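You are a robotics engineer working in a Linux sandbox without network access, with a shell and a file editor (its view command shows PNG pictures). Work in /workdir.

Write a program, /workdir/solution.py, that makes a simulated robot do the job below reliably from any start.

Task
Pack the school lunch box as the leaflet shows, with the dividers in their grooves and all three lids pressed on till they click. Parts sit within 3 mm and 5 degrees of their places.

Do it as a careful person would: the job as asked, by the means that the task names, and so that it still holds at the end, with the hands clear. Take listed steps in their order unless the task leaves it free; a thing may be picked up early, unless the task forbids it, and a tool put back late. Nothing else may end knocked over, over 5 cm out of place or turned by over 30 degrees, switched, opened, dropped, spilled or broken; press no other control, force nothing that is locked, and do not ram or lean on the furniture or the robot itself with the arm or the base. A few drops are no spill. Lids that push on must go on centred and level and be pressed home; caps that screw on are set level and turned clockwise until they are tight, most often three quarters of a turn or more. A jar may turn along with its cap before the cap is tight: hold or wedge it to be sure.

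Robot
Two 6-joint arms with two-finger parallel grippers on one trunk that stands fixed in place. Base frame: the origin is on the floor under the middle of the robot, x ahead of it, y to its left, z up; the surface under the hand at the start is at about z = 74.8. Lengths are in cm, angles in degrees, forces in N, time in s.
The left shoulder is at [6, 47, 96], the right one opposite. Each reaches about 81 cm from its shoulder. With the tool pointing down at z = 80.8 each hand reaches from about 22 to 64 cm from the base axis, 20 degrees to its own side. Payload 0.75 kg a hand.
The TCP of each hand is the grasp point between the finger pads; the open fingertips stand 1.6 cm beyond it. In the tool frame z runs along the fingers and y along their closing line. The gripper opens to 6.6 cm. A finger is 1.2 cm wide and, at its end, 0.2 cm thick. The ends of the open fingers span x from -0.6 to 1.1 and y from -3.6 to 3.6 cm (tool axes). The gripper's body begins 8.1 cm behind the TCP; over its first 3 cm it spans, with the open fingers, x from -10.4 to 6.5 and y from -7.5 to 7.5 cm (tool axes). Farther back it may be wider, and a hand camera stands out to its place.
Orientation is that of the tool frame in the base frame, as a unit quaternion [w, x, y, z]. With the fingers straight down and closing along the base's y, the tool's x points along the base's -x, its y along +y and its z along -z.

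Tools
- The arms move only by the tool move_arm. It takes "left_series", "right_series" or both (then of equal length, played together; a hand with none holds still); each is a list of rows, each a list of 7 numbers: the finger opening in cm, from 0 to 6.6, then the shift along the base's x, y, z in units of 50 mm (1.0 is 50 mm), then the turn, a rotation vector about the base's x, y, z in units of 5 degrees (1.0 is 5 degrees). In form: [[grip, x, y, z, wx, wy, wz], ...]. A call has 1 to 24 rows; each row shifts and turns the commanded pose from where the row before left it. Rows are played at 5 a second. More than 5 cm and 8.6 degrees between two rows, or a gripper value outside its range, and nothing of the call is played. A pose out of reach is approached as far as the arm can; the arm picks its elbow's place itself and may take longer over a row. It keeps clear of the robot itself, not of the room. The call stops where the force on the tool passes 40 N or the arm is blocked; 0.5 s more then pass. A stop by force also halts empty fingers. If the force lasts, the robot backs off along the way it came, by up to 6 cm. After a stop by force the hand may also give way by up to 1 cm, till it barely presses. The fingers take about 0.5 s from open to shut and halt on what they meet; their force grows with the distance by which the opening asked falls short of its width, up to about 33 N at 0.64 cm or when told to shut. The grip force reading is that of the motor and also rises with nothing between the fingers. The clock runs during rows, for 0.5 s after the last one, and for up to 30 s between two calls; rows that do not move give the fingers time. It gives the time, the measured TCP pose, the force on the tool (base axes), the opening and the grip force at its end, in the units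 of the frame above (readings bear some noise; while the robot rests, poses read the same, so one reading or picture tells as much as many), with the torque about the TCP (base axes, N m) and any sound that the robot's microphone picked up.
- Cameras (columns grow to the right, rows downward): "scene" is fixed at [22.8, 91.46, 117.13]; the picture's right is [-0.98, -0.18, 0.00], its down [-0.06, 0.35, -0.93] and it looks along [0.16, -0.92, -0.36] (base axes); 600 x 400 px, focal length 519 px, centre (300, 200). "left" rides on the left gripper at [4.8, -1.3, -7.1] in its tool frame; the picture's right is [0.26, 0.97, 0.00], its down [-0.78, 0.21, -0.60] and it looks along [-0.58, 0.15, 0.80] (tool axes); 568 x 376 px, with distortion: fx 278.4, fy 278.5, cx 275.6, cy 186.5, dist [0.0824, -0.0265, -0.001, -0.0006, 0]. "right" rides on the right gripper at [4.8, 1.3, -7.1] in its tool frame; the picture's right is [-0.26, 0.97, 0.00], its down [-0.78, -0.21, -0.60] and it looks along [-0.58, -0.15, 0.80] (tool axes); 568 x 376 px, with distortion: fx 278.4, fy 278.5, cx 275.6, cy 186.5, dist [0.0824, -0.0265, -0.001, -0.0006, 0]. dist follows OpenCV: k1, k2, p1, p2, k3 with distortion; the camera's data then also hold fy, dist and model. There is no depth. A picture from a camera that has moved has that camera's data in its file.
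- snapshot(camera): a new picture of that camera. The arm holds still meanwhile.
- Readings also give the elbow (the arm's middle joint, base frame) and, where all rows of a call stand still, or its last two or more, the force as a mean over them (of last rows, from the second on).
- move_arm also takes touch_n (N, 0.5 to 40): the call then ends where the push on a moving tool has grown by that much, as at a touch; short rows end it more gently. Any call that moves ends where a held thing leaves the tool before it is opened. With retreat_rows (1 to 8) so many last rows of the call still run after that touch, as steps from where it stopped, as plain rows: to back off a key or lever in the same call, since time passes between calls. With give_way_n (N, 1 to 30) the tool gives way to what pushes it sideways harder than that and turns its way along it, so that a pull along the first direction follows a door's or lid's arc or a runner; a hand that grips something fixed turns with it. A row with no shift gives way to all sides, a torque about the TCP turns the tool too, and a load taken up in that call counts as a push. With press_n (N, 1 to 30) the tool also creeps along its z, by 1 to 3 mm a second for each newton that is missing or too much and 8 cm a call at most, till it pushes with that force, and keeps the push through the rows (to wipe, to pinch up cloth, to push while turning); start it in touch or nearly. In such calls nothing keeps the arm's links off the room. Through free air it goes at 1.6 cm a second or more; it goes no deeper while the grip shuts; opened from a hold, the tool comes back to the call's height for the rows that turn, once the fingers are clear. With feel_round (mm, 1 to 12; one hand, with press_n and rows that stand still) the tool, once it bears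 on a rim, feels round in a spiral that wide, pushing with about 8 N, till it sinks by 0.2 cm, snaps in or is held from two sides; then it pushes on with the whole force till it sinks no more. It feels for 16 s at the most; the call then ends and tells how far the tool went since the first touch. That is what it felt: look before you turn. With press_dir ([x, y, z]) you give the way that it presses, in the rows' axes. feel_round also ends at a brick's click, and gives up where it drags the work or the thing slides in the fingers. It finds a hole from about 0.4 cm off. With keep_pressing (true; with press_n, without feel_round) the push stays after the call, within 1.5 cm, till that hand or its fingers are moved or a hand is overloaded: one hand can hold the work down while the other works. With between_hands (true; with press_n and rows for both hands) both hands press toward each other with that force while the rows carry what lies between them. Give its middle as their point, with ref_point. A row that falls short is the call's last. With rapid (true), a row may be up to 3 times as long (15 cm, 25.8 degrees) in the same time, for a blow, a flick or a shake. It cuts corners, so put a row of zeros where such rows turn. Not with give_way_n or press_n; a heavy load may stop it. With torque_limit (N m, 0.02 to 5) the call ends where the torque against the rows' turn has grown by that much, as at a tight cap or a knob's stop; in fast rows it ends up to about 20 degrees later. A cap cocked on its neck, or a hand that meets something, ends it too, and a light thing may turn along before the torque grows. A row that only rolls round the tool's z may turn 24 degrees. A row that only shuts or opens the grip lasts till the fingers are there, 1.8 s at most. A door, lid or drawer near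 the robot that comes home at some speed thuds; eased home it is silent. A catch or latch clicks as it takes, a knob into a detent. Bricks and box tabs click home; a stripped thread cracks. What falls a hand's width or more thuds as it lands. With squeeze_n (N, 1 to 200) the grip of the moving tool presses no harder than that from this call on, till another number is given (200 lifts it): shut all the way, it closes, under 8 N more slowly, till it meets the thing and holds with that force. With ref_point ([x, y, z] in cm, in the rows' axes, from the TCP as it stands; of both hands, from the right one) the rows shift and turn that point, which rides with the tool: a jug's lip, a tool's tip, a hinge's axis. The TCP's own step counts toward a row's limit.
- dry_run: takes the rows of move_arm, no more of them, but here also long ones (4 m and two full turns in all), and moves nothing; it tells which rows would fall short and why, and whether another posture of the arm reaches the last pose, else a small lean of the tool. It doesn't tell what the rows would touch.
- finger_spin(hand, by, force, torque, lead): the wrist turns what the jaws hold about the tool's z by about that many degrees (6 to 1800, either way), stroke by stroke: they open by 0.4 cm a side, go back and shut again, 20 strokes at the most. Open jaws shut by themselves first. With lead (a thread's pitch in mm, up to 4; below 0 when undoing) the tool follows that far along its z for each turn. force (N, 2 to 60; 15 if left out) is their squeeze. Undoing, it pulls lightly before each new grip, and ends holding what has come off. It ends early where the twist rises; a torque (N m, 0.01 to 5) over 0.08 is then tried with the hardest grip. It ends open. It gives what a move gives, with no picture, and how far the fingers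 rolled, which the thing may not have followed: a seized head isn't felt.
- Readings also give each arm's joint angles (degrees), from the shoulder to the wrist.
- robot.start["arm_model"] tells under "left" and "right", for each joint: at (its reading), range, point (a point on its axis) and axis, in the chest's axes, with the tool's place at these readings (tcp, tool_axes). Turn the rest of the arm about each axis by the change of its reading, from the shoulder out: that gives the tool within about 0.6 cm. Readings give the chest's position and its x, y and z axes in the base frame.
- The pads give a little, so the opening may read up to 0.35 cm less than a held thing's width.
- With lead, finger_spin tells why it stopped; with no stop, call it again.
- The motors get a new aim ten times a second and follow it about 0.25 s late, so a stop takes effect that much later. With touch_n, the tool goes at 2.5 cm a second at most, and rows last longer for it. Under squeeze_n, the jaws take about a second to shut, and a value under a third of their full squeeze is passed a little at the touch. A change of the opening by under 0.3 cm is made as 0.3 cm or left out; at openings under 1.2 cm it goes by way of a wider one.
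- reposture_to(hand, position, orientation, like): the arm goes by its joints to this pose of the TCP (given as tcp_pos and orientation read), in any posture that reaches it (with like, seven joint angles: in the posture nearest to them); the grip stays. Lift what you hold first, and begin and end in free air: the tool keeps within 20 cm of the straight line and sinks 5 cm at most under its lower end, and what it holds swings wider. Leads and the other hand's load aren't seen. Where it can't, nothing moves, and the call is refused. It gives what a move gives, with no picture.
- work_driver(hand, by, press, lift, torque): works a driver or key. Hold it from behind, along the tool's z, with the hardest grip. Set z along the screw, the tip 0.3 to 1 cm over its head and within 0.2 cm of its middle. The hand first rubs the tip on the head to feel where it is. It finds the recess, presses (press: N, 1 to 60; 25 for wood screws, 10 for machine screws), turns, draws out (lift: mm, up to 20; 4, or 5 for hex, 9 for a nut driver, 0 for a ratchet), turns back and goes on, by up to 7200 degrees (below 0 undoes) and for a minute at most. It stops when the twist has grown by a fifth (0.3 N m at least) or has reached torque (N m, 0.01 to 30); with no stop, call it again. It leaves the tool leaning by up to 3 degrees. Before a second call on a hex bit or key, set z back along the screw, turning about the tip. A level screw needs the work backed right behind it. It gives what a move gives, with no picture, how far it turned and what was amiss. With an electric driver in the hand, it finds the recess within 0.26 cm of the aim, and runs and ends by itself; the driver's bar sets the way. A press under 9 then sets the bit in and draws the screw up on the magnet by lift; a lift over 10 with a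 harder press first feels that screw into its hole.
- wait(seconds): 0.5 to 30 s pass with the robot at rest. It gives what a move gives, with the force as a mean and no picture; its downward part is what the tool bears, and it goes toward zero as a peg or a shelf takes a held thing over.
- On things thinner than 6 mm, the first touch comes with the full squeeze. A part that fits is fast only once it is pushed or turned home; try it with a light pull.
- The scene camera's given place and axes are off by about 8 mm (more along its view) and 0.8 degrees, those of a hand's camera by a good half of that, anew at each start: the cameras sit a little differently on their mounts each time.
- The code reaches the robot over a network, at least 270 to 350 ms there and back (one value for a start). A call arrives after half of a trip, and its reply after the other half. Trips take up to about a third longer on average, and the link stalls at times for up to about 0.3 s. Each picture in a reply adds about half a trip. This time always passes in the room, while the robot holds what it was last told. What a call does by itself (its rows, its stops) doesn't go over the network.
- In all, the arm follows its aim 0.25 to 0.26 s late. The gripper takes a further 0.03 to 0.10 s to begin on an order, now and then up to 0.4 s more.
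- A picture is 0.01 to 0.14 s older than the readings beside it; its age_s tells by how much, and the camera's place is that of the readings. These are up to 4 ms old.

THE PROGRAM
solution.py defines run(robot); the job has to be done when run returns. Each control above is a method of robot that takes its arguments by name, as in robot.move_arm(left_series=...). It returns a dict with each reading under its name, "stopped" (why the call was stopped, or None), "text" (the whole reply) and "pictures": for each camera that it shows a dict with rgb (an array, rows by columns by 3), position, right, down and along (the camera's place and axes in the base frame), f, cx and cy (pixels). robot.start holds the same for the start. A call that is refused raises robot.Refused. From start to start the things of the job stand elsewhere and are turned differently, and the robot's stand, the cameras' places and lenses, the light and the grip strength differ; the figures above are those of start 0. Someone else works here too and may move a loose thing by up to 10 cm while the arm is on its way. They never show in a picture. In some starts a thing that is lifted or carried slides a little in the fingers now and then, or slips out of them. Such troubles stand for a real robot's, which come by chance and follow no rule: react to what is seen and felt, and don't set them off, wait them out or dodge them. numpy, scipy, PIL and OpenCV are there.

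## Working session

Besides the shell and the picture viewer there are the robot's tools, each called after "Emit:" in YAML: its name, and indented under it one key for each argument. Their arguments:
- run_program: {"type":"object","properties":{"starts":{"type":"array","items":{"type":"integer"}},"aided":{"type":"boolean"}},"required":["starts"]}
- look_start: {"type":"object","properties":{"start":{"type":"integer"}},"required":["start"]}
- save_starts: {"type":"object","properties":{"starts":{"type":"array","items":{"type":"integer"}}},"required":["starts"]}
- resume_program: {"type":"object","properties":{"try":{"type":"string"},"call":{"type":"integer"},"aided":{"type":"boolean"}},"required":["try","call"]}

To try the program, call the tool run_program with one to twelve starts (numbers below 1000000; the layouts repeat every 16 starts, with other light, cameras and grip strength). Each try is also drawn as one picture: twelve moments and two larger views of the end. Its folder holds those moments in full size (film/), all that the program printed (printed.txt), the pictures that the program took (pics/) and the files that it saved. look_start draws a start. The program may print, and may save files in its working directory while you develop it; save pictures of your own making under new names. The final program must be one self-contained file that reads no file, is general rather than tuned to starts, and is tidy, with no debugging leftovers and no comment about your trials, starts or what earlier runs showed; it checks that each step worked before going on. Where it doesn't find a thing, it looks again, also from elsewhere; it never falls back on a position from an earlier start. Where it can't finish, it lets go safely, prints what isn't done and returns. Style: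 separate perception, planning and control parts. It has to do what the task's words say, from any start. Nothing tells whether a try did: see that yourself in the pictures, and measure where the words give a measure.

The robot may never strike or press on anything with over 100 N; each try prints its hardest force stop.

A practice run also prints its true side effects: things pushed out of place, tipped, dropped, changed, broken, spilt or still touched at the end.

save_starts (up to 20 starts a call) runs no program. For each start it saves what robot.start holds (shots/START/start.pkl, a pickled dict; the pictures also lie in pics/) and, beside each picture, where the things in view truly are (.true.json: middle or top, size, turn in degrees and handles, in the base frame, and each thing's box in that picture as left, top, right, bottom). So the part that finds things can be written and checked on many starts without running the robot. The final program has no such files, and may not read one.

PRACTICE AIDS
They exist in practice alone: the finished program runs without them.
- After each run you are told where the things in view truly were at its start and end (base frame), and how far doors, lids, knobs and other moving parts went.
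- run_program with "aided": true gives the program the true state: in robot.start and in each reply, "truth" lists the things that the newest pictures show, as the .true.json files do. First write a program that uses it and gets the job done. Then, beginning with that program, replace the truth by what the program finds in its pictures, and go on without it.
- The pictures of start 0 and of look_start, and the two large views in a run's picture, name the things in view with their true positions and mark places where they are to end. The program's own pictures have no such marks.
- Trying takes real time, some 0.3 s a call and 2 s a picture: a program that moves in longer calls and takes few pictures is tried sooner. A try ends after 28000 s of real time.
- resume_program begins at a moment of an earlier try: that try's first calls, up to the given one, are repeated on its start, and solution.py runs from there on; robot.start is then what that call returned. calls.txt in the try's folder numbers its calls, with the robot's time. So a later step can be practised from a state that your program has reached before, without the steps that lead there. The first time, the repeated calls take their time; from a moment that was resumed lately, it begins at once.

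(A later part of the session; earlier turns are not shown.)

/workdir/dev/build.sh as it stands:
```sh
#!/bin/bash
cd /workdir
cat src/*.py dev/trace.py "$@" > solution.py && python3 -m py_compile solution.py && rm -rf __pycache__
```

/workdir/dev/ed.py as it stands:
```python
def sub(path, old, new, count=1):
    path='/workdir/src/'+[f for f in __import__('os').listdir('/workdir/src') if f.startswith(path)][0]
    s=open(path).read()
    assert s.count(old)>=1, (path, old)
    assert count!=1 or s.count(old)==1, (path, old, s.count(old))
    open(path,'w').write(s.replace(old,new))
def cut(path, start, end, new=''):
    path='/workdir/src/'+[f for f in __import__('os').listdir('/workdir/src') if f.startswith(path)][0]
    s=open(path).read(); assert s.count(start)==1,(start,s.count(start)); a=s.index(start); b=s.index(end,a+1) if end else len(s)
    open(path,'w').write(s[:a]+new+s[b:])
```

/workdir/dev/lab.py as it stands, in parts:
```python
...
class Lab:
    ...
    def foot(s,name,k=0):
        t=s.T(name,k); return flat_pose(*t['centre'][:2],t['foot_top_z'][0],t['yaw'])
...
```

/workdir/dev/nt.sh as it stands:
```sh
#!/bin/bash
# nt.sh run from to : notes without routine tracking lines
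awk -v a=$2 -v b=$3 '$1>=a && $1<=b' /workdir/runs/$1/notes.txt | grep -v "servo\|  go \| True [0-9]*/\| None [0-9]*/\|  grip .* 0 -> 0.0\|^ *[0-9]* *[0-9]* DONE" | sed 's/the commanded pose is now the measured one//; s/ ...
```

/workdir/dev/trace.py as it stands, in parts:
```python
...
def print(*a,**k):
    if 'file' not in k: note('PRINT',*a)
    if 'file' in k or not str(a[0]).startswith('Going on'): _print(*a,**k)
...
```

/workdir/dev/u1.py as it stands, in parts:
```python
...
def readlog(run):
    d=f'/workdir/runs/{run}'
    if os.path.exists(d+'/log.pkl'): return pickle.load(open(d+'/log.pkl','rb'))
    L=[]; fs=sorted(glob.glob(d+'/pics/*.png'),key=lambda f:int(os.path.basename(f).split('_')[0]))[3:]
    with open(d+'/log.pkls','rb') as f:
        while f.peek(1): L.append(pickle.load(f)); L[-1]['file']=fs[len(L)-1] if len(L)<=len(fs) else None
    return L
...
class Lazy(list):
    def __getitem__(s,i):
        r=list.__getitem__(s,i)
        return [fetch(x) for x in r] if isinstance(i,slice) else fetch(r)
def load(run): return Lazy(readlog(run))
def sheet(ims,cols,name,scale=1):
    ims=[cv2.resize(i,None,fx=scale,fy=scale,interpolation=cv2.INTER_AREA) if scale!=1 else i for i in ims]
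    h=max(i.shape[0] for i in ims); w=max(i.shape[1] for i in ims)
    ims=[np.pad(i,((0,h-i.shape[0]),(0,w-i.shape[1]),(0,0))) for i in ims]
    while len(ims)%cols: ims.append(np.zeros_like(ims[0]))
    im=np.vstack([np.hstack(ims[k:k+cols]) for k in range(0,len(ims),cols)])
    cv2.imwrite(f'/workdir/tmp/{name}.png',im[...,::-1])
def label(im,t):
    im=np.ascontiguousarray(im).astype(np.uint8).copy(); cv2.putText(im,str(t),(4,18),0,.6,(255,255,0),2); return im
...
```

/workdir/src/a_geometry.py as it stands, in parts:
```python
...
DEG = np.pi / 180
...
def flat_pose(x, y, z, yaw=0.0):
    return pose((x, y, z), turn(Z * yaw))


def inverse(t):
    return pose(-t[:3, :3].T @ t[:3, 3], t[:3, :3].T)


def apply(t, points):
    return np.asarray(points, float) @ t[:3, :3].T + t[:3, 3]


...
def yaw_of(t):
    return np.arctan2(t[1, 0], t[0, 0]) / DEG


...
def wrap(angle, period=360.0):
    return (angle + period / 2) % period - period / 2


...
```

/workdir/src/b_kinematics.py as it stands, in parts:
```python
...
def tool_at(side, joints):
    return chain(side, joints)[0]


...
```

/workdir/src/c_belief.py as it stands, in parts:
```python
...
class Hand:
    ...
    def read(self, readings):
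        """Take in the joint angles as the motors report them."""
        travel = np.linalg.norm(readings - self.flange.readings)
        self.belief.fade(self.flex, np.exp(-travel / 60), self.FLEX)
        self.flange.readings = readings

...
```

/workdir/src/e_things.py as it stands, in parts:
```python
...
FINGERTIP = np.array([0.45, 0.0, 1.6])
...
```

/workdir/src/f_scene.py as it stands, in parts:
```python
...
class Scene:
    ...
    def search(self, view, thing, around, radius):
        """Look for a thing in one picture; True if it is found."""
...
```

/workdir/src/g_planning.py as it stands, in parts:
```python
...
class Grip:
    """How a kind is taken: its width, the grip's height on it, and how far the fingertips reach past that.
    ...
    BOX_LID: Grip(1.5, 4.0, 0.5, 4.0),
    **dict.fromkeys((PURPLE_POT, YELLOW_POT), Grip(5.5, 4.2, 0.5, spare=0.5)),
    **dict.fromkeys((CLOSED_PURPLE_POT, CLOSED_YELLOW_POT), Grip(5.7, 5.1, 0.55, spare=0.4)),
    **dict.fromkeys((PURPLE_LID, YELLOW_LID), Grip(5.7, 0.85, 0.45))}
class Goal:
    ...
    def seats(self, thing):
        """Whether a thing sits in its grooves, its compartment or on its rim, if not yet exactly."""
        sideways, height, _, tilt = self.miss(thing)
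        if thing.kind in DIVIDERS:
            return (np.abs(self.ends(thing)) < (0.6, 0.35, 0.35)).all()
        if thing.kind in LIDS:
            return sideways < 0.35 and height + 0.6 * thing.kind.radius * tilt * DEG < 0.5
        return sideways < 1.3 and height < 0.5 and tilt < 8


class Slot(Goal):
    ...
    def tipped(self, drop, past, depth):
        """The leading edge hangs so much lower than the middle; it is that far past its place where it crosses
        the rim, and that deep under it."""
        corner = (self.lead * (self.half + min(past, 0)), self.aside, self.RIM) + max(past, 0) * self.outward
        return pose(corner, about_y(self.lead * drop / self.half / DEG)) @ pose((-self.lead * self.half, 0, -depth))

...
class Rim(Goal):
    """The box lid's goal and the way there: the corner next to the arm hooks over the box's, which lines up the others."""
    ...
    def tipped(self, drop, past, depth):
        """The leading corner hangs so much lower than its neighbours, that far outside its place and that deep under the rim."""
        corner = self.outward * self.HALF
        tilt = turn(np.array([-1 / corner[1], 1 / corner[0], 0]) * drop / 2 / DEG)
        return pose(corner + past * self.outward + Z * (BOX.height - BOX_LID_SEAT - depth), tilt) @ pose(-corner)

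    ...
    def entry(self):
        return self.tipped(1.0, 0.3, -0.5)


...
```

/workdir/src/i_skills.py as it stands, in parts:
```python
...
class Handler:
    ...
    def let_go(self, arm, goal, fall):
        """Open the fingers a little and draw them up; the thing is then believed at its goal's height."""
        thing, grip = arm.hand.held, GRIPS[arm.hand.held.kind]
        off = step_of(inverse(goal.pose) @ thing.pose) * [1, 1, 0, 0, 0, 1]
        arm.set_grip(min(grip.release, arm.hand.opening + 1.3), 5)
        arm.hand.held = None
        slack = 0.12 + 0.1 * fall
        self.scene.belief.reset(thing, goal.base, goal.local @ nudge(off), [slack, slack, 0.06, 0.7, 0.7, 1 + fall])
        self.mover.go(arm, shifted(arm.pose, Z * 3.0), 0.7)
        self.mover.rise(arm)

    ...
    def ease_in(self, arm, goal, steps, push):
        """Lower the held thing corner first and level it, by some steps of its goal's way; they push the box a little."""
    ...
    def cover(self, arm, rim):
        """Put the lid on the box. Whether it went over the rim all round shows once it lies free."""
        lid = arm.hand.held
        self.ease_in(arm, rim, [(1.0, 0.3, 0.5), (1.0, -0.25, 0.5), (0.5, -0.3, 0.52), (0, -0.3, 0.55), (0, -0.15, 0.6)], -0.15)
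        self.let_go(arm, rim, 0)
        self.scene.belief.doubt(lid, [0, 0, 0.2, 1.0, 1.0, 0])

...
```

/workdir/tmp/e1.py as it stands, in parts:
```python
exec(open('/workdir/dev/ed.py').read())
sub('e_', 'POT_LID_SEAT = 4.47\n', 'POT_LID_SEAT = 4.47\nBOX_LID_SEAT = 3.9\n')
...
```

```bash
cd /workdir && ls runs/020_start99; cat runs/020_start99/printed.txt | head -20; grep -rl "dip" runs/*/*.txt shots/*/pics/*.true.json start0 2>/dev/null | head; grep -E "take|DONE|shift|slide|press|PRINT|REPLY|drag|move_to" runs/020_start99/notes.txt | cut -c1-150 | head -90
```

```text
calls.txt
film
film.png
log.pkls
moves.pkl
notes.txt
pics
printed.txt
solution.py
The lunch box is packed and closed.
  26   162 move_to purple pot P[ 49.5 -17.   76. ] <right c0.5 at[0.15 0.  ] y0 l15 t60,30>
  26   162  take purple pot <right c0.5 at[0.15 0.  ] y0 l15 t60,30>
  45   222 drag P[36.5  -0.39 74.8 ]
  60   264 take long divider <left c1.3 at[-1.93  0.  ] y0 l10 t0,0>
  87   350 DONE long divider true [0.  3.8 2.4] foot 0.4 y90 t0 est [0.   3.6  2.38] y-0.0 t0.0
  87   350 take long divider <left c4.3 at[ 2.31 -0.  ] y180 l30 t0,0>
 109   427 DONE long divider true [-0.03 -3.9   2.4 ] foot 0.4 y-90 t0 est [ 0.   -3.6   2.38] y180.0 t0.0
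 109   427 take short divider <left c0.3 at[0.36 0.  ] y0 l5 t180,180>
 135   518 DONE short divider true [-0.02  7.1   2.4 ] foot 0.4 y0 t0 est [0.   7.12 2.38] y90.0 t0.0
 135   518 take short divider <left c5.0 at[-0.39  0.  ] y0 l45 t180,180>
 140   533 !! take Trouble("the short divider isn't where it should be")
 140   533 PRINT Going on after a mishap: the short divider isn't where it should be.
 146   559 take short divider <left c5.1 at[-0.39  0.  ] y0 l45 t0,180>
 172   654 DONE short divider true [ 0.02 -7.1   2.4 ] foot 0.4 y179 t0 est [ 0.   -7.12  2.38] y90.0 t0.0
 172   654 take freezer block <right c12.7 at[-0.08  0.  ] y0 l25 t0,0>
 200   748 DONE freezer block true [-0.1 -0.   1.2] foot 0.4 y-91 t0 est [-0.04  0.    1.14] y-0.2 t0.3
 200   748 take sandwich <right c4.0 at[0.12 0.  ] y0 l20 t0,0>
 226   829 shift sandwich <left c3.2 at[0.2 0. ] y0 l15 t0,0> goal[3.5  0.   1.88]
 226   829  take sandwich <left c3.2 at[0.2 0. ] y0 l15 t0,0> 0.15
 245   885 DONE sandwich true [3.5  0.06 3.4 ] foot 2.0 y-91 t0 est [ 3.59 -0.01  3.28] y0.0 t0.1
 245   885 take sandwich <right c13.2 at[0.45 0.11] y0 l-0 t0,180>
 279  1009 shift sandwich <left c1.2 at[0.2 0. ] y0 l15 t180,180> goal[-3.5   0.    1.88]
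 279  1009  take sandwich <left c1.2 at[0.2 0. ] y0 l15 t180,180> 0.15
 297  1068 DONE sandwich true [-3.5   0.04  3.4 ] foot 2.0 y-91 t0 est [-3.5   0.01  3.26] y-0.0 t0.1
 297  1068 take purple pot <right c3.1 at[-0.26  0.  ] y0 l35 t30,60>
 322  1147 shift purple pot <left c0.4 at[0.25 0.  ] y0 l10 t-105,-105> goal[3.83 7.13 0.33]
 322  1147  take purple pot <left c0.4 at[0.25 0.  ] y0 l10 t-105,-105> 0.15
 337  1192 DONE purple pot true [3.68 7.17 2.9 ] foot 0.4 y-126 t0 est [3.74 7.15 2.83] y-44.9 t0.2
 337  1192 take yellow pot <right c1.9 at[-0.16  0.  ] y0 l30 t0,60>
 360  1268 shift yellow pot <left c0.0 at[0.45 0.  ] y0 l-0 t-120,-120> goal[-3.83  7.13  0.33]
 360  1268  take yellow pot <left c0.0 at[0.45 0.  ] y0 l-0 t-120,-120> 0.15
 379  1321 shift yellow pot <left c0.0 at[0.45 0.  ] y0 l-0 t0,0> goal[-3.83  7.13  0.33]
 379  1321  take yellow pot <left c0.0 at[0.45 0.  ] y0 l-0 t0,0> 0.15
 400  1378 shift yellow pot <left c0.0 at[0.45 0.  ] y0 l-0 t0,0> goal[-3.83  7.13  0.33]
 400  1378  take yellow pot <left c0.0 at[0.45 0.  ] y0 l-0 t0,0> 0.15
 419  1432 shift yellow pot <left c0.0 at[0.35 0.  ] y0 l5 t0,0> goal[-3.83  7.13  0.33]
 419  1432  take yellow pot <left c0.0 at[0.35 0.  ] y0 l5 t0,0> 0.15
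 432  1465  REPLY heard: crack
 439  1486 shift yellow pot <left c0.0 at[0.35 0.  ] y0 l5 t0,0> goal[-3.83  7.13  0.33]
 439  1486  take yellow pot <left c0.0 at[0.35 0.  ] y0 l5 t0,0> 0.15
 459  1541 DONE yellow pot true [-3.35  7.32  2.9 ] foot 0.4 y-24 t0 est [-3.6   7.27  2.86] y-60.0 t0.4
 459  1541 take purple pot lid <right c3.1 at[-0.19  0.  ] y0 l30 t-15,105>
 482  1615 press purple pot lid [10,15,20,26]
 491  1640  REPLY heard: snap
 501  1675 shift closed purple pot <left c0.3 at[0.26 0.  ] y0 l10 t0,0> goal[3.83 7.13 0.33]
 501  1675  take closed purple pot <left c0.3 at[0.26 0.  ] y0 l10 t0,0> 0.15
 520  1728 DONE closed purple pot true [3.86 7.27 2.9 ] foot 0.4 y-123 t0 est [3.93 7.23 3.21] y-44.8 t0.2
 520  1728 DONE purple pot lid true [3.86 7.27 5.5 ] foot 4.9 y-13 t0 est [4.05 7.35 5.49] y59.9 t0.3
 520  1728 take yellow pot lid <right c1.9 at[-0.08  0.  ] y0 l25 t45,120>
 543  1800 press yellow pot lid [10,15,20,26]
 552  1825  REPLY heard: snap
 562  1860 shift closed yellow pot <left c0.0 at[0.36 0.  ] y0 l5 t0,0> goal[-3.83  7.13  0.33]
 562  1860  take closed yellow pot <left c0.0 at[0.36 0.  ] y0 l5 t0,0> 0.15
 578  1907 DONE closed yellow pot true [-3.73  7.11  2.9 ] foot 0.4 y-24 t0 est [-3.78  7.14  3.2 ] y-59.7 t0.1
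 578  1907 DONE yellow pot lid true [-3.63  7.1   5.5 ] foot 4.9 y-72 t0 est [-3.65  7.15  5.45] y60.7 t0.6
 578  1907 take muffin <right c0.6 at[0.36 0.  ] y0 l5 t45,60>
 603  1986 DONE muffin true [ 3.83 -7.11  2.7 ] foot 0.4 y-121 t0 est [ 3.92 -7.08  2.63] y59.8 t0.0
 603  1986 take satsuma <right c2.4 at[0.45 0.  ] y0 l-0 t30,45>
 628  2070 DONE satsuma true [-3.78 -7.11  2.4 ] foot 0.4 y-73 t0 est [-3.76 -7.1   2.39] y44.9 t0.0
 632  2087  DONE sandwich true [3.61 0.01 3.4 ] foot 2.0 y-87 t0 est [3.63 0.04 3.38] y0.1 t0.7
 636  2105  DONE sandwich true [-3.4   0.08  3.4 ] foot 2.0 y-87 t0 est [-3.4   0.09  3.3 ] y-0.0 t0.5
 640  2123  shift closed purple pot <left c0.4 at[0.16 0.  ] y0 l15 t-15,-15> goal[3.83 7.13 0.33]
 640  2123   take closed purple pot <left c0.4 at[0.16 0.  ] y0 l15 t-15,-15> 0.15
 657  2171  DONE closed purple pot true [3.78 7.21 2.9 ] foot 0.4 y-124 t0 est [3.82 7.22 3.21] y-59.7 t0.3
 661  2188  DONE closed yellow pot true [-3.63  7.1   2.9 ] foot 0.4 y-24 t0 est [-3.76  7.16  3.24] y-59.7 t0.2
 665  2207  DONE muffin true [ 3.83 -7.11  2.7 ] foot 0.4 y-121 t0 est [ 3.96 -7.08  2.58] y59.9 t0.1
 669  2224  DONE satsuma true [-3.78 -7.11  2.4 ] foot 0.4 y-73 t0 est [-3.73 -7.09  2.37] y44.9 t0.0
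 669  2224 take box lid <left c1.7 at[-0.06  0.  ] y0 l25 t180,180>
 692  2301 press box lid [10,15,20,26]
 703  2325  REPLY heard: snap
 710  2348 DONE box lid true [0.  0.  6.3] foot 3.8 y-88 t0 est [-0.06 -0.02  6.28] y-89.9 t0.3
 711  2352 PRINT The lunch box is packed and closed.
```

```bash
cd /workdir && bash dev/nt.sh 020_start99 355 460 200; sed -n '/^4[23][0-9]/p' runs/020_start99/calls.txt | cut -c1-160 | head -30
```

```text
 360 1268 INSPECT yellow pot true [-3.52 7.04 2.9 ] foot 0.4 y-31 t0 est [-3.58 7.1 2.86] y60.2 t0.3
 360 1268 shift yellow pot <left c0.0 at[0.45 0. ] y0 l-0 t-120,-120> goal[-3.83 7.13 0.33]
 360 1268 take yellow pot <left c0.0 at[0.45 0. ] y0 l-0 t-120,-120> 0.15
 369 1293 grip left 0 -> 4.78 29.5
 372 1300 LETGO yellow pot fall 0.00 true [-3.73 7.24 3. ] foot 0.3 y-25 t2 est [-3.73 7.15 2.86] y-59.7 t0.2
 379 1321 INSPECT yellow pot true [-3.73 7.24 2.9 ] foot 0.4 y-25 t0 est [-3.74 7.29 2.83] y-59.7 t0.2
 379 1321 shift yellow pot <left c0.0 at[0.45 0. ] y0 l-0 t0,0> goal[-3.83 7.13 0.33]
 379 1321 take yellow pot <left c0.0 at[0.45 0. ] y0 l-0 t0,0> 0.15
 388 1346 grip left 0 -> 4.73 31.8
 393 1357 LETGO yellow pot fall 0.00 true [-3.3 7.5 3. ] foot 0.5 y-25 t0 est [-3.87 7.26 2.84] y-59.7 t0.1
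 400 1378 INSPECT yellow pot true [-3.3 7.5 2.9] foot 0.4 y-25 t0 est [-3.62 7.42 2.84] y-59.7 t0.5
 400 1378 shift yellow pot <left c0.0 at[0.45 0. ] y0 l-0 t0,0> goal[-3.83 7.13 0.33]
 400 1378 take yellow pot <left c0.0 at[0.45 0. ] y0 l-0 t0,0> 0.15
 410 1406 grip left 0 -> 4.69 31.8
 412 1410 LETGO yellow pot fall 0.00 true [-3.27 7.36 3. ] foot 0.5 y-25 t0 est [-3.83 7.12 2.88] y-59.8 t0.2
 419 1432 INSPECT yellow pot true [-3.27 7.36 2.9 ] foot 0.4 y-25 t0 est [-3.55 7.29 2.86] y-59.8 t0.6
 419 1432 shift yellow pot <left c0.0 at[0.35 0. ] y0 l5 t0,0> goal[-3.83 7.13 0.33]
 419 1432 take yellow pot <left c0.0 at[0.35 0. ] y0 l5 t0,0> 0.15
 430 1461 grip left 0 -> 4.67 31.7
 432 1465 REPLY heard: crack
 432 1465 LETGO yellow pot fall 0.00 true [-3.24 7.42 2.9 ] foot 0.4 y-24 t0 est [-3.83 7.13 2.85] y-59.8 t0.1
 439 1486 INSPECT yellow pot true [-3.24 7.42 2.9 ] foot 0.4 y-24 t0 est [-3.59 7.26 2.86] y-59.8 t0.5
 439 1486 shift yellow pot <left c0.0 at[0.35 0. ] y0 l5 t0,0> goal[-3.83 7.13 0.33]
 439 1486 take yellow pot <left c0.0 at[0.35 0. ] y0 l5 t0,0> 0.15
 450 1516 grip left 0 -> 4.67 32.1
 452 1520 LETGO yellow pot fall 0.00 true [-3.35 7.32 2.9 ] foot 0.4 y-24 t0 est [-3.8 7.17 2.81] y-60.0 t0.2
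 459 1541 INSPECT yellow pot true [-3.35 7.32 2.9 ] foot 0.4 y-24 t0 est [-3.6 7.27 2.86] y-60.0 t0.4
 459 1541 take purple pot lid <right c3.1 at[-0.19 0. ] y0 l30 t-15,105>
420 982.6 s move_arm
421 985.5 s move_arm
422 987.7 s move_arm
423 989.3 s move_arm
424 993.0 s move_arm
425 996.4 s move_arm
426 1000.0 s move_arm
427 1000.3 s snapshot
428 1004.8 s move_arm
429 1008.8 s move_arm
430 1009.1 s snapshot
431 1012.1 s move_arm
432 1016.2 s move_arm
433 1020.8 s move_arm
434 1021.1 s snapshot
435 1024.5 s move_arm
436 1024.8 s snapshot
437 1027.6 s move_arm
438 1031.0 s move_arm
439 1033.0 s move_arm
```

```bash
cd /workdir && cat > dev/x1.py <<'EOF'
import glob,re,sys,numpy as np,collections
op=collections.defaultdict(list); sh=collections.defaultdict(list)
num=r'\[([^\]]*)\]'
for f in sorted(sum([glob.glob(f'/workdir/runs/{r}*/notes.txt') for r in sys.argv[1:]],[])):
    L=open(f).read().split('\n'); name=None; last=None; cur=None
    for l in L:
        m=re.search(r'take (.*?) <(\w+)',l)
        if m and 'Trouble' not in l: name=m[1]; isshift=l.strip().endswith('0.15')
        m=re.search(r'grip \w+ 0 -> (\S+) (\S+)',l)
        if m and name:
            op[name+(' S' if isshift else '')].append((float(m[1]),float(m[2]))); name=None
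            if cur: cur['open']=float(m[1])
        m=re.search(r'shift (.*?) <(.*?)> goal'+num,l)
        if m and '!!' not in l: cur=dict(name=m[1],g=np.fromstring(m[3],sep=' ')[:2],before=last,how=m[2],run=f.split('/')[-2],call=l.split()[0])
        m=re.search(r'INSPECT (.*?) true '+num+'.* est '+num,l)
        if m:
            last=(np.fromstring(m[2],sep=' ')[:2],np.fromstring(m[3],sep=' ')[:2])
            if cur and cur['name']==m[1] and cur['before']: cur['after']=last; sh[cur['name']].append(cur); cur=None
for k,v in sorted(op.items()):
    v=np.array(v); print(k,len(v),'open',np.percentile(v[:,0],[0,10,50,90,100]).round(2),'force',np.percentile(v[:,1],[0,50,100]).round(0))
for k,v in sorted(sh.items()):
    b=np.array([np.linalg.norm(c['before'][0]-c['g']) for c in v]); a=np.array([np.linalg.norm(c['after'][0]-c['g']) for c in v]); e=np.array([np.linalg.norm(c['after'][0]-c['after'][1]) for c in v])
    print(k,len(v),'before %.2f after med %.2f 90%% %.2f esterr %.2f/%.2f'%(np.median(b),np.median(a),np.percentile(a,90),np.median(e),e.max()))
    for c,x in zip(v,a):
        if x>.33: print('    ',c['run'],c['call'],c['how'],c.get('open'),(c['before'][0]-c['g']).round(2),'->',(c['after'][0]-c['g']).round(2),'est',(c['after'][1]-c['g']).round(2))
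EOF
python3 dev/x1.py 019 020
```

```text
Traceback (most recent call last):
  File "/workdir/dev/x1.py", line 17, in <module>
    last=(np.fromstring(m[2],sep=' ')[:2],np.fromstring(m[3],sep=' ')[:2])
          ~~~~~~~~~~~~~^^^^^^^^^^^^^^
ValueError: string or file could not be read to its end due to unmatched data
```

```bash
cd /workdir && sed -i "s/m=re.search(r'INSPECT (.\*?) true '+num+'.\* est '+num,l)/m=re.search(r'INSPECT (.*?) true '+num+' foot.* est '+num,l)/" dev/x1.py && python3 dev/x1.py 019 020
```

```text
box lid 22 open [1.53 1.54 1.55 1.57 1.57] force [20. 27. 33.]
closed purple pot S 17 open [5.51 5.52 5.56 5.58 5.6 ] force [20. 26. 33.]
closed yellow pot S 10 open [5.54 5.55 5.56 5.59 5.6 ] force [22. 27. 33.]
freezer block 25 open [5.31 5.31 5.34 5.35 5.36] force [20. 26. 33.]
long divider 40 open [0.17 0.18 0.19 0.21 0.21] force [20. 28. 34.]
muffin 20 open [4.53 4.59 4.76 4.9  4.92] force [2. 3. 5.]
muffin S 1 open [4.84 4.84 4.84 4.84 4.84] force [2. 2. 2.]
purple pot 35 open [5.29 5.32 5.36 5.38 5.4 ] force [20. 26. 34.]
purple pot S 7 open [5.3  5.31 5.34 5.38 5.39] force [20. 29. 33.]
purple pot lid 23 open [5.51 5.51 5.56 5.58 5.59] force [20. 26. 34.]
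sandwich 50 open [4.42 4.53 4.63 4.81 4.85] force [2. 3. 6.]
sandwich S 19 open [4.46 4.59 4.65 4.71 4.83] force [2. 3. 6.]
satsuma 24 open [5.1  5.13 5.17 5.21 5.22] force [3. 5. 6.]
satsuma S 3 open [4.83 4.84 4.9  4.97 4.99] force [5. 5. 6.]
short divider 38 open [0.17 0.18 0.19 0.2  0.21] force [20. 27. 34.]
yellow pot 26 open [4.83 4.93 5.08 5.13 5.15] force [19. 25. 33.]
yellow pot S 16 open [4.67 4.68 5.04 5.13 5.13] force [20. 30. 33.]
yellow pot lid 24 open [5.51 5.52 5.55 5.58 5.58] force [19. 27. 33.]
closed purple pot 17 before 0.30 after med 0.10 90% 0.14 esterr 0.08/0.14
closed yellow pot 10 before 0.25 after med 0.13 90% 0.19 esterr 0.12/0.18
muffin 1 before 0.17 after med 0.13 90% 0.13 esterr 0.09/0.09
purple pot 7 before 0.26 after med 0.13 90% 0.15 esterr 0.05/0.11
sandwich 19 before 0.20 after med 0.11 90% 0.29 esterr 0.08/0.15
     020_start107 224 left c4.1 at[-0.15  0.  ] y0 l35 t0,0 4.68 [ 0.1  -0.16] -> [ 0.4  -0.07] est [ 0.44 -0.06]
     020_start120 248 right c2.6 at[0.03 0.  ] y0 l25 t180,180 4.76 [0.1  0.07] -> [0.02 0.48] est [0.02 0.38]
satsuma 3 before 0.22 after med 0.10 90% 0.10 esterr 0.10/0.10
yellow pot 16 before 0.39 after med 0.18 90% 0.63 esterr 0.11/0.38
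     019_start60 416 left c0.0 at[0.45 0.  ] y0 l-0 t30,30 5.13 [-0.07 -0.43] -> [-0.17 -0.33] est [-0.15 -0.2 ]
     020_start99 379 left c0.0 at[0.45 0.  ] y0 l-0 t0,0 4.73 [0.1  0.11] -> [0.53 0.37] est [0.21 0.29]
     020_start99 400 left c0.0 at[0.45 0.  ] y0 l-0 t0,0 4.69 [0.53 0.37] -> [0.56 0.23] est [0.28 0.16]
     020_start99 419 left c0.0 at[0.35 0.  ] y0 l5 t0,0 4.67 [0.56 0.23] -> [0.59 0.29] est [0.24 0.13]
     020_start99 439 left c0.0 at[0.35 0.  ] y0 l5 t0,0 4.67 [0.59 0.29] -> [0.48 0.19] est [0.23 0.14]
```

```bash
cd /workdir && for s in 108 120 97; do echo "== $s"; awk '/take box lid/{p=1} p' runs/020_start$s/notes.txt | cut -c1-170 | sed 's/  */ /g' | head -32; done
```

```text
== 108
 657 2218 take box lid <left c4.0 at[0.05 0. ] y0 l20 t180,180>
 660 2229 go left err [-0.11 0.38 -0.22] [8.8, 0.5, -0.5]
 661 2231 go left err [-0.26 0.19 -0.37] [0.7, 0.3, -1.4]
 662 2233 go left err [-0.2 0.18 -0.37] [1.6, -0.5, 0.4]
 663 2235 go left err [-0.19 0.13 -0.55] [-1.6, -0.5, -1.5]
 663 2235 !! take Trouble("the left hand doesn't get to its aim")
 663 2235 PRINT Going on after a mishap: the left hand doesn't get to its aim.
 663 2235 take box lid <left c4.4 at[0.72 0. ] y0 l-15 t0,0>
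 664 2237 go left err [-0.07 0.14 -0.45] [9.8, -0.6, -2.3]
 672 2261 grip left 0 -> 1.56 19.9
 673 2264 go left err [-0.16 0.09 -0.3 ] [-3.4, 0.1, -5.2]
 673 2264 #320 l box lid True 175/191 v0.28 true [14.3 25.1 5.4] foot 2.8 y-90 t1 est [14.17 25.21 5.24] y90.2 t0.4
 673 2264 cover left goal[0. 0. 3.9]
 674 2267 go left err [-0.1 0.08 -0.42] [7.1, -0.1, -4.3]
 676 2275 #321 l box lid True 149/196 v0.28 true [-0.6 0.2 11.4] foot 8.1 y-90 t3 est [-0.66 0.22 11.2 ] y89.7 t4.2
 676 2275 #322 r box lid True 124/156 v0.82 true [-0.6 0.2 11.4] foot 8.1 y-90 t3 est [-0.6 0.23 11.29] y89.6 t4.1
 677 2279 #323 l box lid True 152/191 v0.28 true [-0.5 0.4 8.8] foot 5.5 y-90 t4 est [-0.49 0.36 8.7 ] y89.9 t4.5
 677 2279 #324 r box lid True 132/177 v0.94 true [-0.5 0.4 8.8] foot 5.5 y-90 t4 est [-0.5 0.35 8.74] y89.8 t4.4
 678 2283 #325 l box lid True 146/194 v0.28 true [-0.5 0.4 8.8] foot 5.4 y-90 t4 est [-0.54 0.38 8.69] y89.9 t4.4
 678 2283 #326 r box lid True 131/176 v0.93 true [-0.5 0.4 8.8] foot 5.4 y-90 t4 est [-0.56 0.37 8.71] y89.8 t4.3
 678 2283 servo [-0.07 0.08 0.12 0.15 0.11 -0.07]
 681 2294 LETGO box lid fall 0.00 true [ 0. -0.3 6.8] foot 3.9 y-90 t2 est [-0.2 -0.22 6.72] y90.0 t0.4
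 683 2300 go left err [ 0.04 -0.08 0.33] [-7.1, 4.9, -3.2]
 688 2321 INSPECT box lid true [ 0. -0.3 6.7] foot 3.9 y-90 t2 est [-0.18 -0.28 6.49] y90.4 t1.8
 688 2321 press box lid [10,15,20,26]
 689 2324 grip left 0 -> 0.0 16.1
 694 2338 go left err [ 0.25 -0.07 0.44] [9.7, -8.3, 4.4]
 696 2342 push 10 [47.89 13.44 85.97]
 697 2345 REPLY heard: snap
 698 2346 push 15 [47.72 13.73 85.54]
 704 2367 INSPECT box lid true [0. 0. 6.3] foot 3.8 y-90 t0 est [-0.44 -0.44 6.41] y91.8 t2.3
 704 2367 DONE box lid true [0. 0. 6.3] foot 3.8 y-90 t0 est [-0.44 -0.44 6.41] y91.8 t2.3
== 120
 630 2186 take box lid <left c1.9 at[-0.06 0. ] y0 l25 t180,180>
 633 2196 go left err [ 0.39 -0.35 0.12] [10.7, -1.2, -0.8]
 641 2214 grip left 0 -> 1.57 22.7
 642 2217 go left err [-0.29 -0.06 -0.43] [-3.1, -0.4, -4.7]
 642 2217 #291 l box lid True 97/114 v0.31 true [14.19 33.86 5.3 ] foot 2.7 y-90 t1 est [14.2 34.21 5.18] y-90.7 t0.6
 642 2217 cover left goal[0. 0. 3.9]
 646 2234 #292 l box lid True 83/112 v0.30 true [-0.49 0.61 11.2 ] foot 7.8 y-89 t4 est [-0.51 0.74 11.03] y-90.3 t4.3
 646 2234 #293 r box lid True 91/128 v0.78 true [-0.49 0.61 11.2 ] foot 7.8 y-89 t4 est [-0.5 0.73 11.04] y-90.4 t4.3
 647 2238 #294 l box lid True 84/112 v0.30 true [-0.69 0.41 8.8 ] foot 5.4 y-89 t4 est [-0.6 0.55 8.59] y-90.2 t4.0
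 647 2238 #295 r box lid True 95/144 v0.87 true [-0.69 0.41 8.8 ] foot 5.5 y-89 t4 est [-0.63 0.53 8.63] y-90.2 t4.0
 648 2241 #296 l box lid True 83/110 v0.29 true [-0.19 0.3 8.7 ] foot 5.2 y-89 t4 est [-0.14 0.49 8.6 ] y-89.9 t4.7
 648 2241 #297 r box lid True 112/141 v0.86 true [-0.19 0.3 8.7 ] foot 5.2 y-89 t4 est [-0.19 0.42 8.64] y-89.8 t4.7
 649 2245 #298 l box lid True 82/109 v0.28 true [-0.49 0.61 8.4 ] foot 5.0 y-89 t4 est [-0.48 0.61 8.31] y-89.9 t4.2
 649 2245 #299 r box lid True 81/142 v0.87 true [-0.49 0.61 8.4 ] foot 5.0 y-89 t4 est [-0.5 0.65 8.33] y-89.9 t4.2
 650 2249 #300 l box lid True 82/113 v0.30 true [-0.59 0.51 8.4 ] foot 5.1 y-89 t4 est [-0.59 0.66 8.39] y-90.0 t4.0
 650 2249 #301 r box lid True 81/146 v0.87 true [-0.59 0.51 8.5 ] foot 5.1 y-89 t4 est [-0.59 0.67 8.41] y-90.0 t4.0
 651 2252 #302 l box lid True 83/110 v0.29 true [-0.49 0.41 8.6 ] foot 5.2 y-89 t4 est [-0.49 0.51 8.57] y-90.3 t4.2
 651 2252 #303 r box lid True 98/146 v0.88 true [-0.49 0.41 8.6 ] foot 5.2 y-89 t4 est [-0.5 0.51 8.58] y-90.3 t4.2
 651 2252 servo [-0.08 -0.03 -0. -0.11 0.1 -0.2 ]
 654 2263 LETGO box lid fall 0.00 true [ 0.5 -0.11 7. ] foot 4.3 y-88 t1 est [0.44 0.09 6.91] y-89.3 t0.4
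 656 2269 go left err [0.02 0. 0.48] [2.6, -3.2, -0.7]
 660 2283 INSPECT box lid true [ 0.6 -0.01 6.7 ] foot 3.8 y-89 t3 est [0.52 0.12 6.63] y-89.4 t2.1
 660 2283 take box lid <right c1.8 at[-0.06 0. ] y0 l25 t180,0>
 665 2297 grip right 0 -> 1.57 23.3
 666 2300 #309 r box lid True 99/109 v0.27 true [0.8 0.09 8.5 ] foot 5.6 y-89 t3 est [0.63 0.3 8.5 ] y90.5 t3.1
 666 2300 cover right goal[0. 0. 3.9]
 669 2310 #310 r box lid True 95/109 v0.27 true [-0.41 -0.69 11.4 ] foot 7.9 y-89 t5 est [-0.59 -0.53 11.36] y90.1 t4.3
 669 2310 #311 l box lid True 127/170 v0.88 true [-0.41 -0.69 11.4 ] foot 7.9 y-89 t5 est [-0.66 -0.48 11.39] y89.4 t4.2
 670 2314 #312 r box lid True 98/109 v0.26 true [-0.41 -0.69 8.5 ] foot 4.9 y-88 t5 est [-0.63 -0.44 8.46] y90.3 t4.1
 670 2314 #313 l box lid True 135/180 v0.93 true [-0.41 -0.69 8.5 ] foot 4.9 y-88 t5 est [-0.67 -0.31 8.46] y90.2 t4.2
 671 2318 #314 r box lid True 95/109 v0.27 true [-0.21 -0.7 8.6 ] foot 4.9 y-88 t5 est [-0.48 -0.35 8.53] y90.3 t4.5
 671 2318 #315 l box lid True 130/180 v0.94 true [-0.21 -0.7 8.6 ] foot 5.0 y-88 t5 est [-0.5 -0.3 8.54] y90.0 t4.4
== 97
 577 1971 take box lid <left c0.3 at[0.45 0. ] y0 l-0 t180,180>
 584 1990 grip left 0 -> 1.55 26.9
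 585 1993 go left err [-0.16 -0.04 -0.33] [-0.5, -0.2, -4.1]
 585 1993 #292 l box lid True 167/185 v0.18 true [14.97 26.64 5.4 ] foot 2.8 y-90 t0 est [14.81 26.76 5.25] y-90.7 t0.6
 585 1993 cover left goal[0. 0. 3.9]
 589 2010 #293 l box lid True 180/187 v0.17 true [-0.59 0.51 11.6 ] foot 8.1 y-90 t4 est [-0.52 0.55 11.36] y-90.1 t4.2
 589 2010 #294 r box lid True 113/136 v0.83 true [-0.59 0.51 11.6 ] foot 8.1 y-90 t4 est [-0.54 0.6 11.39] y-90.1 t4.1
 590 2014 go left err [-0.21 0.11 -0.4 ] [-5.1, 4.7, -7.1]
 590 2014 #295 l box lid True 181/187 v0.17 true [-0.79 0.51 8.4 ] foot 5.0 y-89 t4 est [-0.76 0.52 8.23] y-89.7 t3.7
 590 2014 #296 r box lid True 115/154 v0.94 true [-0.79 0.51 8.4 ] foot 5.0 y-89 t4 est [-0.76 0.54 8.22] y-89.7 t3.7
 591 2018 #297 l box lid True 177/187 v0.17 true [-0.5 0.21 8.8 ] foot 5.2 y-90 t5 est [-0.42 0.26 8.62] y-90.3 t4.6
 591 2018 #298 r box lid True 115/154 v0.93 true [-0.5 0.21 8.8 ] foot 5.2 y-90 t5 est [-0.43 0.28 8.62] y-90.3 t4.5
 592 2021 #299 l box lid True 171/187 v0.17 true [-0.59 0.31 8.8 ] foot 5.3 y-90 t5 est [-0.54 0.36 8.62] y-90.1 t4.3
 592 2021 #300 r box lid True 112/150 v0.92 true [-0.59 0.31 8.8 ] foot 5.3 y-90 t5 est [-0.54 0.36 8.62] y-90.1 t4.3
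 592 2021 servo [ 0.07 -0.06 0.02 0.01 0.04 -0.03]
 595 2032 LETGO box lid fall 0.00 true [ 0.1 -0.2 6.9] foot 4.2 y-89 t1 est [-0.05 -0.09 6.7 ] y-90.0 t0.3
 601 2049 INSPECT box lid true [0. 0. 6.4] foot 3.9 y-89 t0 est [-0.12 -0.1 6.47] y-90.1 t0.2
 601 2049 press box lid [10,15,20,26]
 602 2052 grip left 0 -> 0.0 19.8
 612 2077 push 10 [37.79 16.59 85.46]
 613 2080 REPLY heard: snap
 614 2081 push 15 [37.73 16.63 85.33]
 619 2096 INSPECT box lid true [0. 0. 6.3] foot 3.8 y-89 t0 est [-0.16 -0.12 6.41] y-90.1 t0.2
 619 2096 DONE box lid true [0. 0. 6.3] foot 3.8 y-89 t0 est [-0.16 -0.12 6.41] y-90.1 t0.2
 620 2102 PRINT The lunch box is packed and closed.
 620 2102 END real 2376 cpu 204 pictures 307 MB 228
```

```bash
cd /workdir && bash dev/nt.sh 020_start115 172 197 170; echo; bash dev/nt.sh 020_start120 176 197 170; echo; bash dev/nt.sh 020_start115 500 520 170
```

```text
 178 676 INSPECT short divider true [ 0. -7.1 2.4] foot 0.4 y1 t0 est [ 0.11 -7.04 2.39] y-89.5 t0.1
 178 676 take freezer block <right c12.5 at[-0.08 0. ] y0 l25 t0,0>
 185 705 grip right 0 -> 5.35 21.3
 186 708 set_down right goal[0. 0. 0.33] 4.869999999999999
 187 711 REPLY stopped in row 5 (right hand): the held thing left the tool; 
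 187 711 anchor
 188 712 !! set_down Trouble('the freezer block slipped out of the fingers')
 188 712 PRINT Going on after a mishap: the freezer block slipped out of the fingers.
 188 712 look_for [freezer block] [ 57.97 -20.91 82.68]
 193 732 found 101 []
 193 732 take freezer block <right c13.0 at[0.82 0. ] y0 l-20 t180,180>

 179 676 INSPECT short divider true [ 0.05 -7.21 2.4 ] foot 0.4 y2 t0 est [ 0.24 -7.13 2.37] y-90.0 t0.1
 179 676 take freezer block <right c12.4 at[-0.08 0. ] y0 l25 t0,0>
 188 708 grip right 0 -> 5.35 23.0
 189 710 REPLY stopped in row 6 (right hand): the held thing left the tool; 
 189 710 !! take Trouble('the freezer block slipped out of the fingers')
 189 710 PRINT Going on after a mishap: the freezer block slipped out of the fingers.
 189 710 look_for [freezer block] [ 57.73 -20.71 78.08]
 190 713 anchor
 195 729 found 103 []
 195 729 take freezer block <right c12.6 at[0.82 0. ] y0 l-20 t180,180>

 501 1834 INSPECT satsuma true [-3.8 -7.2 2.4] foot 0.4 y-76 t0 est [-3.76 -7.13 2.38] y45.0 t0.1
 501 1834 DONE satsuma true [-3.8 -7.2 2.4] foot 0.4 y-76 t0 est [-3.76 -7.13 2.38] y45.0 t0.1
 501 1834 take box lid <left c1.6 at[0.05 0. ] y0 l20 t180,180>
 508 1854 grip left 0 -> 1.57 20.7
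 509 1856 cover left goal[0. 0. 3.9]
 512 1866 REPLY stopped in row 5 (left hand): the held thing left the tool; 
 512 1866 !! cover Trouble('the box lid slipped out of the fingers')
 512 1866 PRINT Going on after a mishap: the box lid slipped out of the fingers.
 512 1866 look_for [box lid] [46.85 23.28 83.79]
 512 1866 anchor
 517 1886 found 250 []
 517 1886 take box lid <left c1.5 at[0.05 0. ] y0 l20 t180,180>
```

```bash
cd /workdir && cat > dev/x2.py <<'EOF'
exec(open('/workdir/dev/u1.py').read())
ims=[]
for a in sys.argv[1:]:
    run,c0,c1=a.split(':'); L=load(run)
    for i in range(len(L)):
        s=list.__getitem__(L,i)
        if int(c0)<=s['call']<=int(c1):
            ims.append(label(L[i]['c']['rgb'],f"{run[9:]} #{i} c{s['call']} {s['side'][0]}"))
            f=s['truth'].get(os.environ.get('N','freezer block'),[{}])[0]
            print(run,i,s['call'],s['side'][0],f.get('centre'),f.get('tilt'),[(n,P[:3,3].round(2)) for n,P,k in s['things'] if n in os.environ.get('N','freezer block')][:1],apply(s['tools'][s['side']][0],FINGERTIP).round(2))
sheet(ims,3,'a',.8)
EOF
python3 dev/x2.py 020_start115:183:191 020_start120:186:193
```

```text
020_start115 96 186 r [57.6, -20.5, 78.5] 0 [('freezer block', array([ 57.97, -20.76,  77.65]))] [ 57.97 -20.53  78.37]
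020_start115 97 190 r [57.4, -20.5, 76.8] 0 [('freezer block', array([ 57.97, -20.91,  82.68]))] [ 42.15 -19.96  94.69]
020_start115 98 191 r [57.4, -20.5, 76.8] 0 [('freezer block', array([ 57.87, -20.9 ,  75.99]))] [ 48.12 -29.38  97.47]
020_start120 100 193 r [57.0, -20.5, 76.8] 0 [('freezer block', array([ 57.73, -20.71,  78.08]))] [ 42.12 -19.26  94.45]
```

```bash
cd /workdir && cat > dev/x3.py <<'EOF'
exec(open('/workdir/dev/u1.py').read())
import re
for d in sorted(glob.glob(f'/workdir/runs/{sys.argv[1]}*')):
    run=d[14:]; L=readlog(run); M=pickle.load(open(d+'/moves.pkl','rb'))
    for l in open(d+'/notes.txt'):
        if 'LETGO box lid' not in l: continue
        c=int(l.split()[0]); ms=[m for m in M if m['call']<c and m['held']=='box lid']
        k=max(i for i,m in enumerate(ms) if m['pace']==.4); ms=ms[k:]; side=ms[0]['side']
        s=[s for s in L if s['call']==ms[0]['call']][-1]
        B=s['things'][0][1]; P=s['things'][-1][1]; T=s['tools'][side][0]
        cs=np.array([[1,1,0],[1,-1,0],[-1,1,0],[-1,-1,0]])*Rim.HALF; lead=cs[np.argmin(apply(P,cs)[:,2])]
        nominal=apply(flat_pose(0,0,0,90*np.sign(yaw_of(inverse(B)@P))),lead); sg=np.r_[np.sign(nominal[:2]),1]
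        T0=tool_at(side,ms[0]['start']); out=[]
        for q in [ms[0]['start']]+[m['end'] for m in ms]:
            W=inverse(B)@T@inverse(T0)@tool_at(side,q)@inverse(T)@P
            out.append(str(((apply(W,lead)-nominal)*sg-[0,0,4.6]).round(2))+f' far{apply(W,-lead)[2]-4.6:.1f} y{wrap(yaw_of(W),90):.1f}')
        print(run[9:],side[0],' -> '.join(out),re.search(r'true (.*?) est',l)[1][:22])
EOF
python3 dev/x3.py 020
```

```text
101 l [0.25 0.3  0.48] far2.4 y-0.1 -> [ 0.26  0.23 -0.5 ] far1.5 y0.1 -> [-0.1  -0.18 -0.69] far-0.7 y0.2 [-0.  -0.   6.6] foot 
104 l [0.25 0.22 0.43] far2.5 y-0.0 -> [ 0.11  0.09 -0.25] far2.0 y0.1 -> [-0.26 -0.1  -0.53] far-0.6 y0.1 [0.  0.  6.5] foot 3.9
106 l [0.25 0.29 0.51] far2.4 y-0.0 -> [ 0.22  0.3  -0.4 ] far1.6 y0.1 -> [-0.09 -0.12 -0.54] far-0.5 y0.1 [0.  0.  6.5] foot 4.0
107 l [0.31 0.32 0.44] far2.4 y0.2 -> [ 0.38  0.21 -0.34] far1.6 y0.0 -> [-0.06 -0.16 -0.61] far-0.7 y0.5 [0.  0.  6.5] foot 3.9
108 l [0.35 0.25 0.58] far2.6 y-0.1 -> [ 0.27  0.29 -0.36] far1.8 y-0.2 -> [-0.13 -0.24 -0.44] far-0.3 y0.0 [ 0.  -0.3  6.8] foot 
111 l [0.33 0.27 0.47] far2.5 y-0.1 -> [ 0.44  0.24 -0.54] far1.4 y0.0 -> [-0.15 -0.15 -0.48] far-0.5 y0.4 [0.  0.  6.5] foot 4.0
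115 l [0.25 0.24 0.6 ] far2.6 y0.1 -> [ 0.2   0.23 -0.52] far1.6 y0.1 -> [-0.14 -0.29 -0.45] far-0.4 y0.2 [0.  0.  6.5] foot 3.8
120 l [0.27 0.41 0.52] far2.4 y-0.3 -> [ 0.27  0.24 -0.42] far1.6 y-0.5 -> [-0.41 -0.22 -0.22] far-0.0 y0.6 [ 0.5  -0.11  7.  ] fo
120 r [0.36 0.34 0.39] far2.3 y0.3 -> [ 0.4   0.34 -0.81] far1.0 y0.0 -> [-0.05 -0.33 -0.53] far-0.4 y0.0 [-0.  -0.1  6.6] foot 
97 l [0.36 0.23 0.54] far2.5 y-0.1 -> [ 0.24  0.21 -0.51] far1.5 y-0.0 -> [-0.17 -0.24 -0.39] far-0.3 y-0.0 [ 0.1 -0.2  6.9] foot 
99 l [0.23 0.39 0.38] far2.4 y-0.1 -> [ 0.32  0.34 -0.61] far1.4 y-0.4 -> [-0.08 -0.27 -0.51] far-0.4 y0.1 [-0.   0.   6.6] foot 
```

```bash
cd /workdir && cat > dev/x4.py <<'EOF'
import glob,re,sys,numpy as np,collections
num=r'\[([^\]]*)\]'; D=collections.defaultdict(list)
for f in sorted(sum([glob.glob(f'/workdir/runs/{r}*/notes.txt') for r in sys.argv[1:]],[])):
    prior=None
    for l in open(f):
        m=re.search(r'(LETGO|INSPECT) (.*?) (fall \S+ )?true '+num+' foot.* est '+num,l)
        if not m: continue
        t,e=[np.array(m[k].split(),float)[:2] for k in (4,5)]
        if m[1]=='LETGO': prior=(m[2],e)
        elif prior and prior[0]==m[2] and 'divider' not in m[2] and 'lid' not in m[2]:
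            D[m[2]].append(np.r_[t-prior[1],e-prior[1]]); prior=None
for k,v in sorted(D.items()):
    v=np.array(v); v=v[np.abs(v).max(1)<1]; t,e=v[:,:2].ravel(),v[:,2:].ravel()
    print(f'{k:20s}',len(v),'true sd %.2f'%np.sqrt((t**2).mean()),'est on true %.2f'%(t@e/(t@t)),'true on est %.2f'%(t@e/(e@e)),'err sd %.3f'%np.sqrt(((t-e)**2).mean()),'bias',(v[:,2:]-v[:,:2]).mean(0).round(2))
EOF
python3 dev/x4.py 018 019 020
```

```text
closed purple pot    17 true sd 0.08 est on true 0.34 true on est 1.17 err sd 0.060 bias [-0.02  0.01]
closed yellow pot    11 true sd 0.09 est on true 0.22 true on est 1.19 err sd 0.079 bias [-0.07  0.03]
freezer block        30 true sd 0.08 est on true 0.77 true on est 0.71 err sd 0.056 bias [ 0.05 -0.01]
muffin               22 true sd 0.10 est on true 0.31 true on est 1.16 err sd 0.076 bias [ 0.05 -0.03]
purple pot           29 true sd 0.12 est on true 0.90 true on est 0.88 err sd 0.057 bias [ 0.02 -0.01]
sandwich             74 true sd 0.11 est on true 0.71 true on est 0.91 err sd 0.065 bias [ 0.06 -0.02]
satsuma              24 true sd 0.10 est on true 0.57 true on est 1.28 err sd 0.052 bias [-0.   -0.01]
yellow pot           37 true sd 0.20 est on true 0.52 true on est 1.71 err sd 0.104 bias [-0.04  0.04]
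```

```bash
cd /workdir && python3 - <<'EOF'
exec(open('/workdir/dev/ed.py').read())
sub('g_','Grip(5.5, 4.2, 0.5, spare=0.5)','Grip(5.5, 4.2, 0.5, squeeze=10, spare=0.5)')
sub('g_','Grip(5.7, 5.1, 0.55, spare=0.4)','Grip(5.7, 5.1, 0.55, squeeze=10, spare=0.4)')
sub('g_','return sideways < 0.35 and height + 0.6 * thing.kind.radius * tilt * DEG < 0.5','return sideways < 0.35 and sideways + height + 0.6 * thing.kind.radius * tilt * DEG < 0.58')
sub('g_','return self.tipped(1.0, 0.3, -0.5)','return self.tipped(1.2, 0.3, -0.5)')
sub('i_','''        self.ease_in(arm, rim, [(1.0, 0.3, 0.5), (1.0, -0.25, 0.5), (0.5, -0.3, 0.52), (0, -0.3, 0.55), (0, -0.15, 0.6)], -0.15)
''','''        self.ease_in(arm, rim, [(1.2, 0.3, 0.55), (1.2, 0.05, 0.75), (1.2, -0.25, 0.95), (0.6, -0.3, 0.95), (0, -0.3, 0.9),
                                (0, -0.15, 0.8)], -0.15)
''')
sub('i_','slack = 0.12 + 0.1 * fall','slack = 0.14 + 0.1 * fall')
EOF
bash dev/build.sh; grep -hE "INSPECT (purple pot lid|yellow pot lid)" runs/020_*/notes.txt | awk 'NR%2' | cut -c1-150 | head -12; bash dev/nt.sh 020_start107 108 135 170;  bash dev/nt.sh 020_start99 135 147 170
```

```text
 354  1264 INSPECT purple pot lid true [4.06 7.26 5.5 ] foot 4.9 y5 t0 est [3.89 7.22 5.48] y60.1 t0.3
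 409  1450 INSPECT yellow pot lid true [-3.55  7.13  5.5 ] foot 4.9 y4 t0 est [-3.75  7.06  5.53] y59.9 t0.3
 326  1225 INSPECT purple pot lid true [4.03 7.13 5.5 ] foot 4.9 y1 t0 est [4.01 7.05 5.47] y60.5 t0.2
 393  1436 INSPECT yellow pot lid true [-3.68  6.87  5.5 ] foot 4.9 y-13 t0 est [-3.82  6.89  5.5 ] y59.9 t0.7
 449  1526 INSPECT purple pot lid true [4.02 7.03 5.5 ] foot 4.9 y-85 t0 est [3.91 7.05 5.44] y44.8 t0.1
 517  1740 INSPECT yellow pot lid true [-3.69  6.27  5.6 ] foot 4.5 y1 t11 est [-3.75  6.31  5.49] y59.3 t1.6
 557  1855 INSPECT yellow pot lid true [-3.97  7.57  5.4 ] foot 4.8 y0 t0 est [-4.05  7.5   5.36] y-59.7 t0.9
 436  1493 INSPECT purple pot lid true [3.54 7.74 5.4 ] foot 4.8 y-17 t0 est [3.59 7.76 5.37] y44.8 t0.9
 497  1689 INSPECT yellow pot lid true [-3.97  7.47  5.4 ] foot 4.8 y-1 t0 est [-3.95  7.52  5.37] y60.5 t0.9
 494  1672 INSPECT purple pot lid true [3.4 7.1 5.4] foot 4.8 y-60 t0 est [3.55 7.15 5.26] y-29.7 t1.0
 559  1862 INSPECT yellow pot lid true [-3.9  7.1  5.4] foot 4.8 y-60 t0 est [-3.86  7.08  5.3 ] y-59.5 t1.2
 397  1502 INSPECT purple pot lid true [3.7 7.4 5.4] foot 4.8 y2 t0 est [3.72 7.36 5.45] y59.6 t0.9
 111 416 INSPECT long divider true [ 0. -3.9 2.4] foot 0.4 y-90 t0 est [ 0.02 -3.62 2.42] y180.0 t0.4
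 111 416 take short divider <left c0.7 at[0.18 0. ] y0 l15 t180,180>
 117 433 grip left 0 -> 0.21 24.3
 118 436 slot_in left goal[0. 7.12 0.33]
 128 476 ends [0.25 0.19 3.95 0.25 0.14 3.74] true [0.2 6.7 6.2] foot 3.9 y0 t6 est [0.2 6.81 6.23] y-89.6 t2.0
 128 476 !! slot_in Trouble('the short divider missed its grooves')
 128 476 PRINT Going on after a mishap: the short divider missed its grooves.
 128 476 slot_in left goal[0. 7.12 0.33]
 135 504 ends [-0.12 0.01 2.75 -0.12 -0.05 2.69] true [0. 7.1 5.1] foot 2.9 y0 t3 est [-0.01 7.23 5.1 ] y-89.5 t0.6
 135 518 INSPECT short divider true [-0.02 7.1 2.4 ] foot 0.4 y0 t0 est [0.12 7.19 2.38] y-89.2 t0.2
 135 518 take short divider <left c5.0 at[-0.39 0. ] y0 l45 t180,180>
 140 533 !! take Trouble("the short divider isn't where it should be")
 140 533 PRINT Going on after a mishap: the short divider isn't where it should be.
 140 533 look_for [short divider] [38.63 24.51 75.99]
 146 559 found 76 []
 146 559 take short divider <left c5.1 at[-0.39 0. ] y0 l45 t0,180>
```

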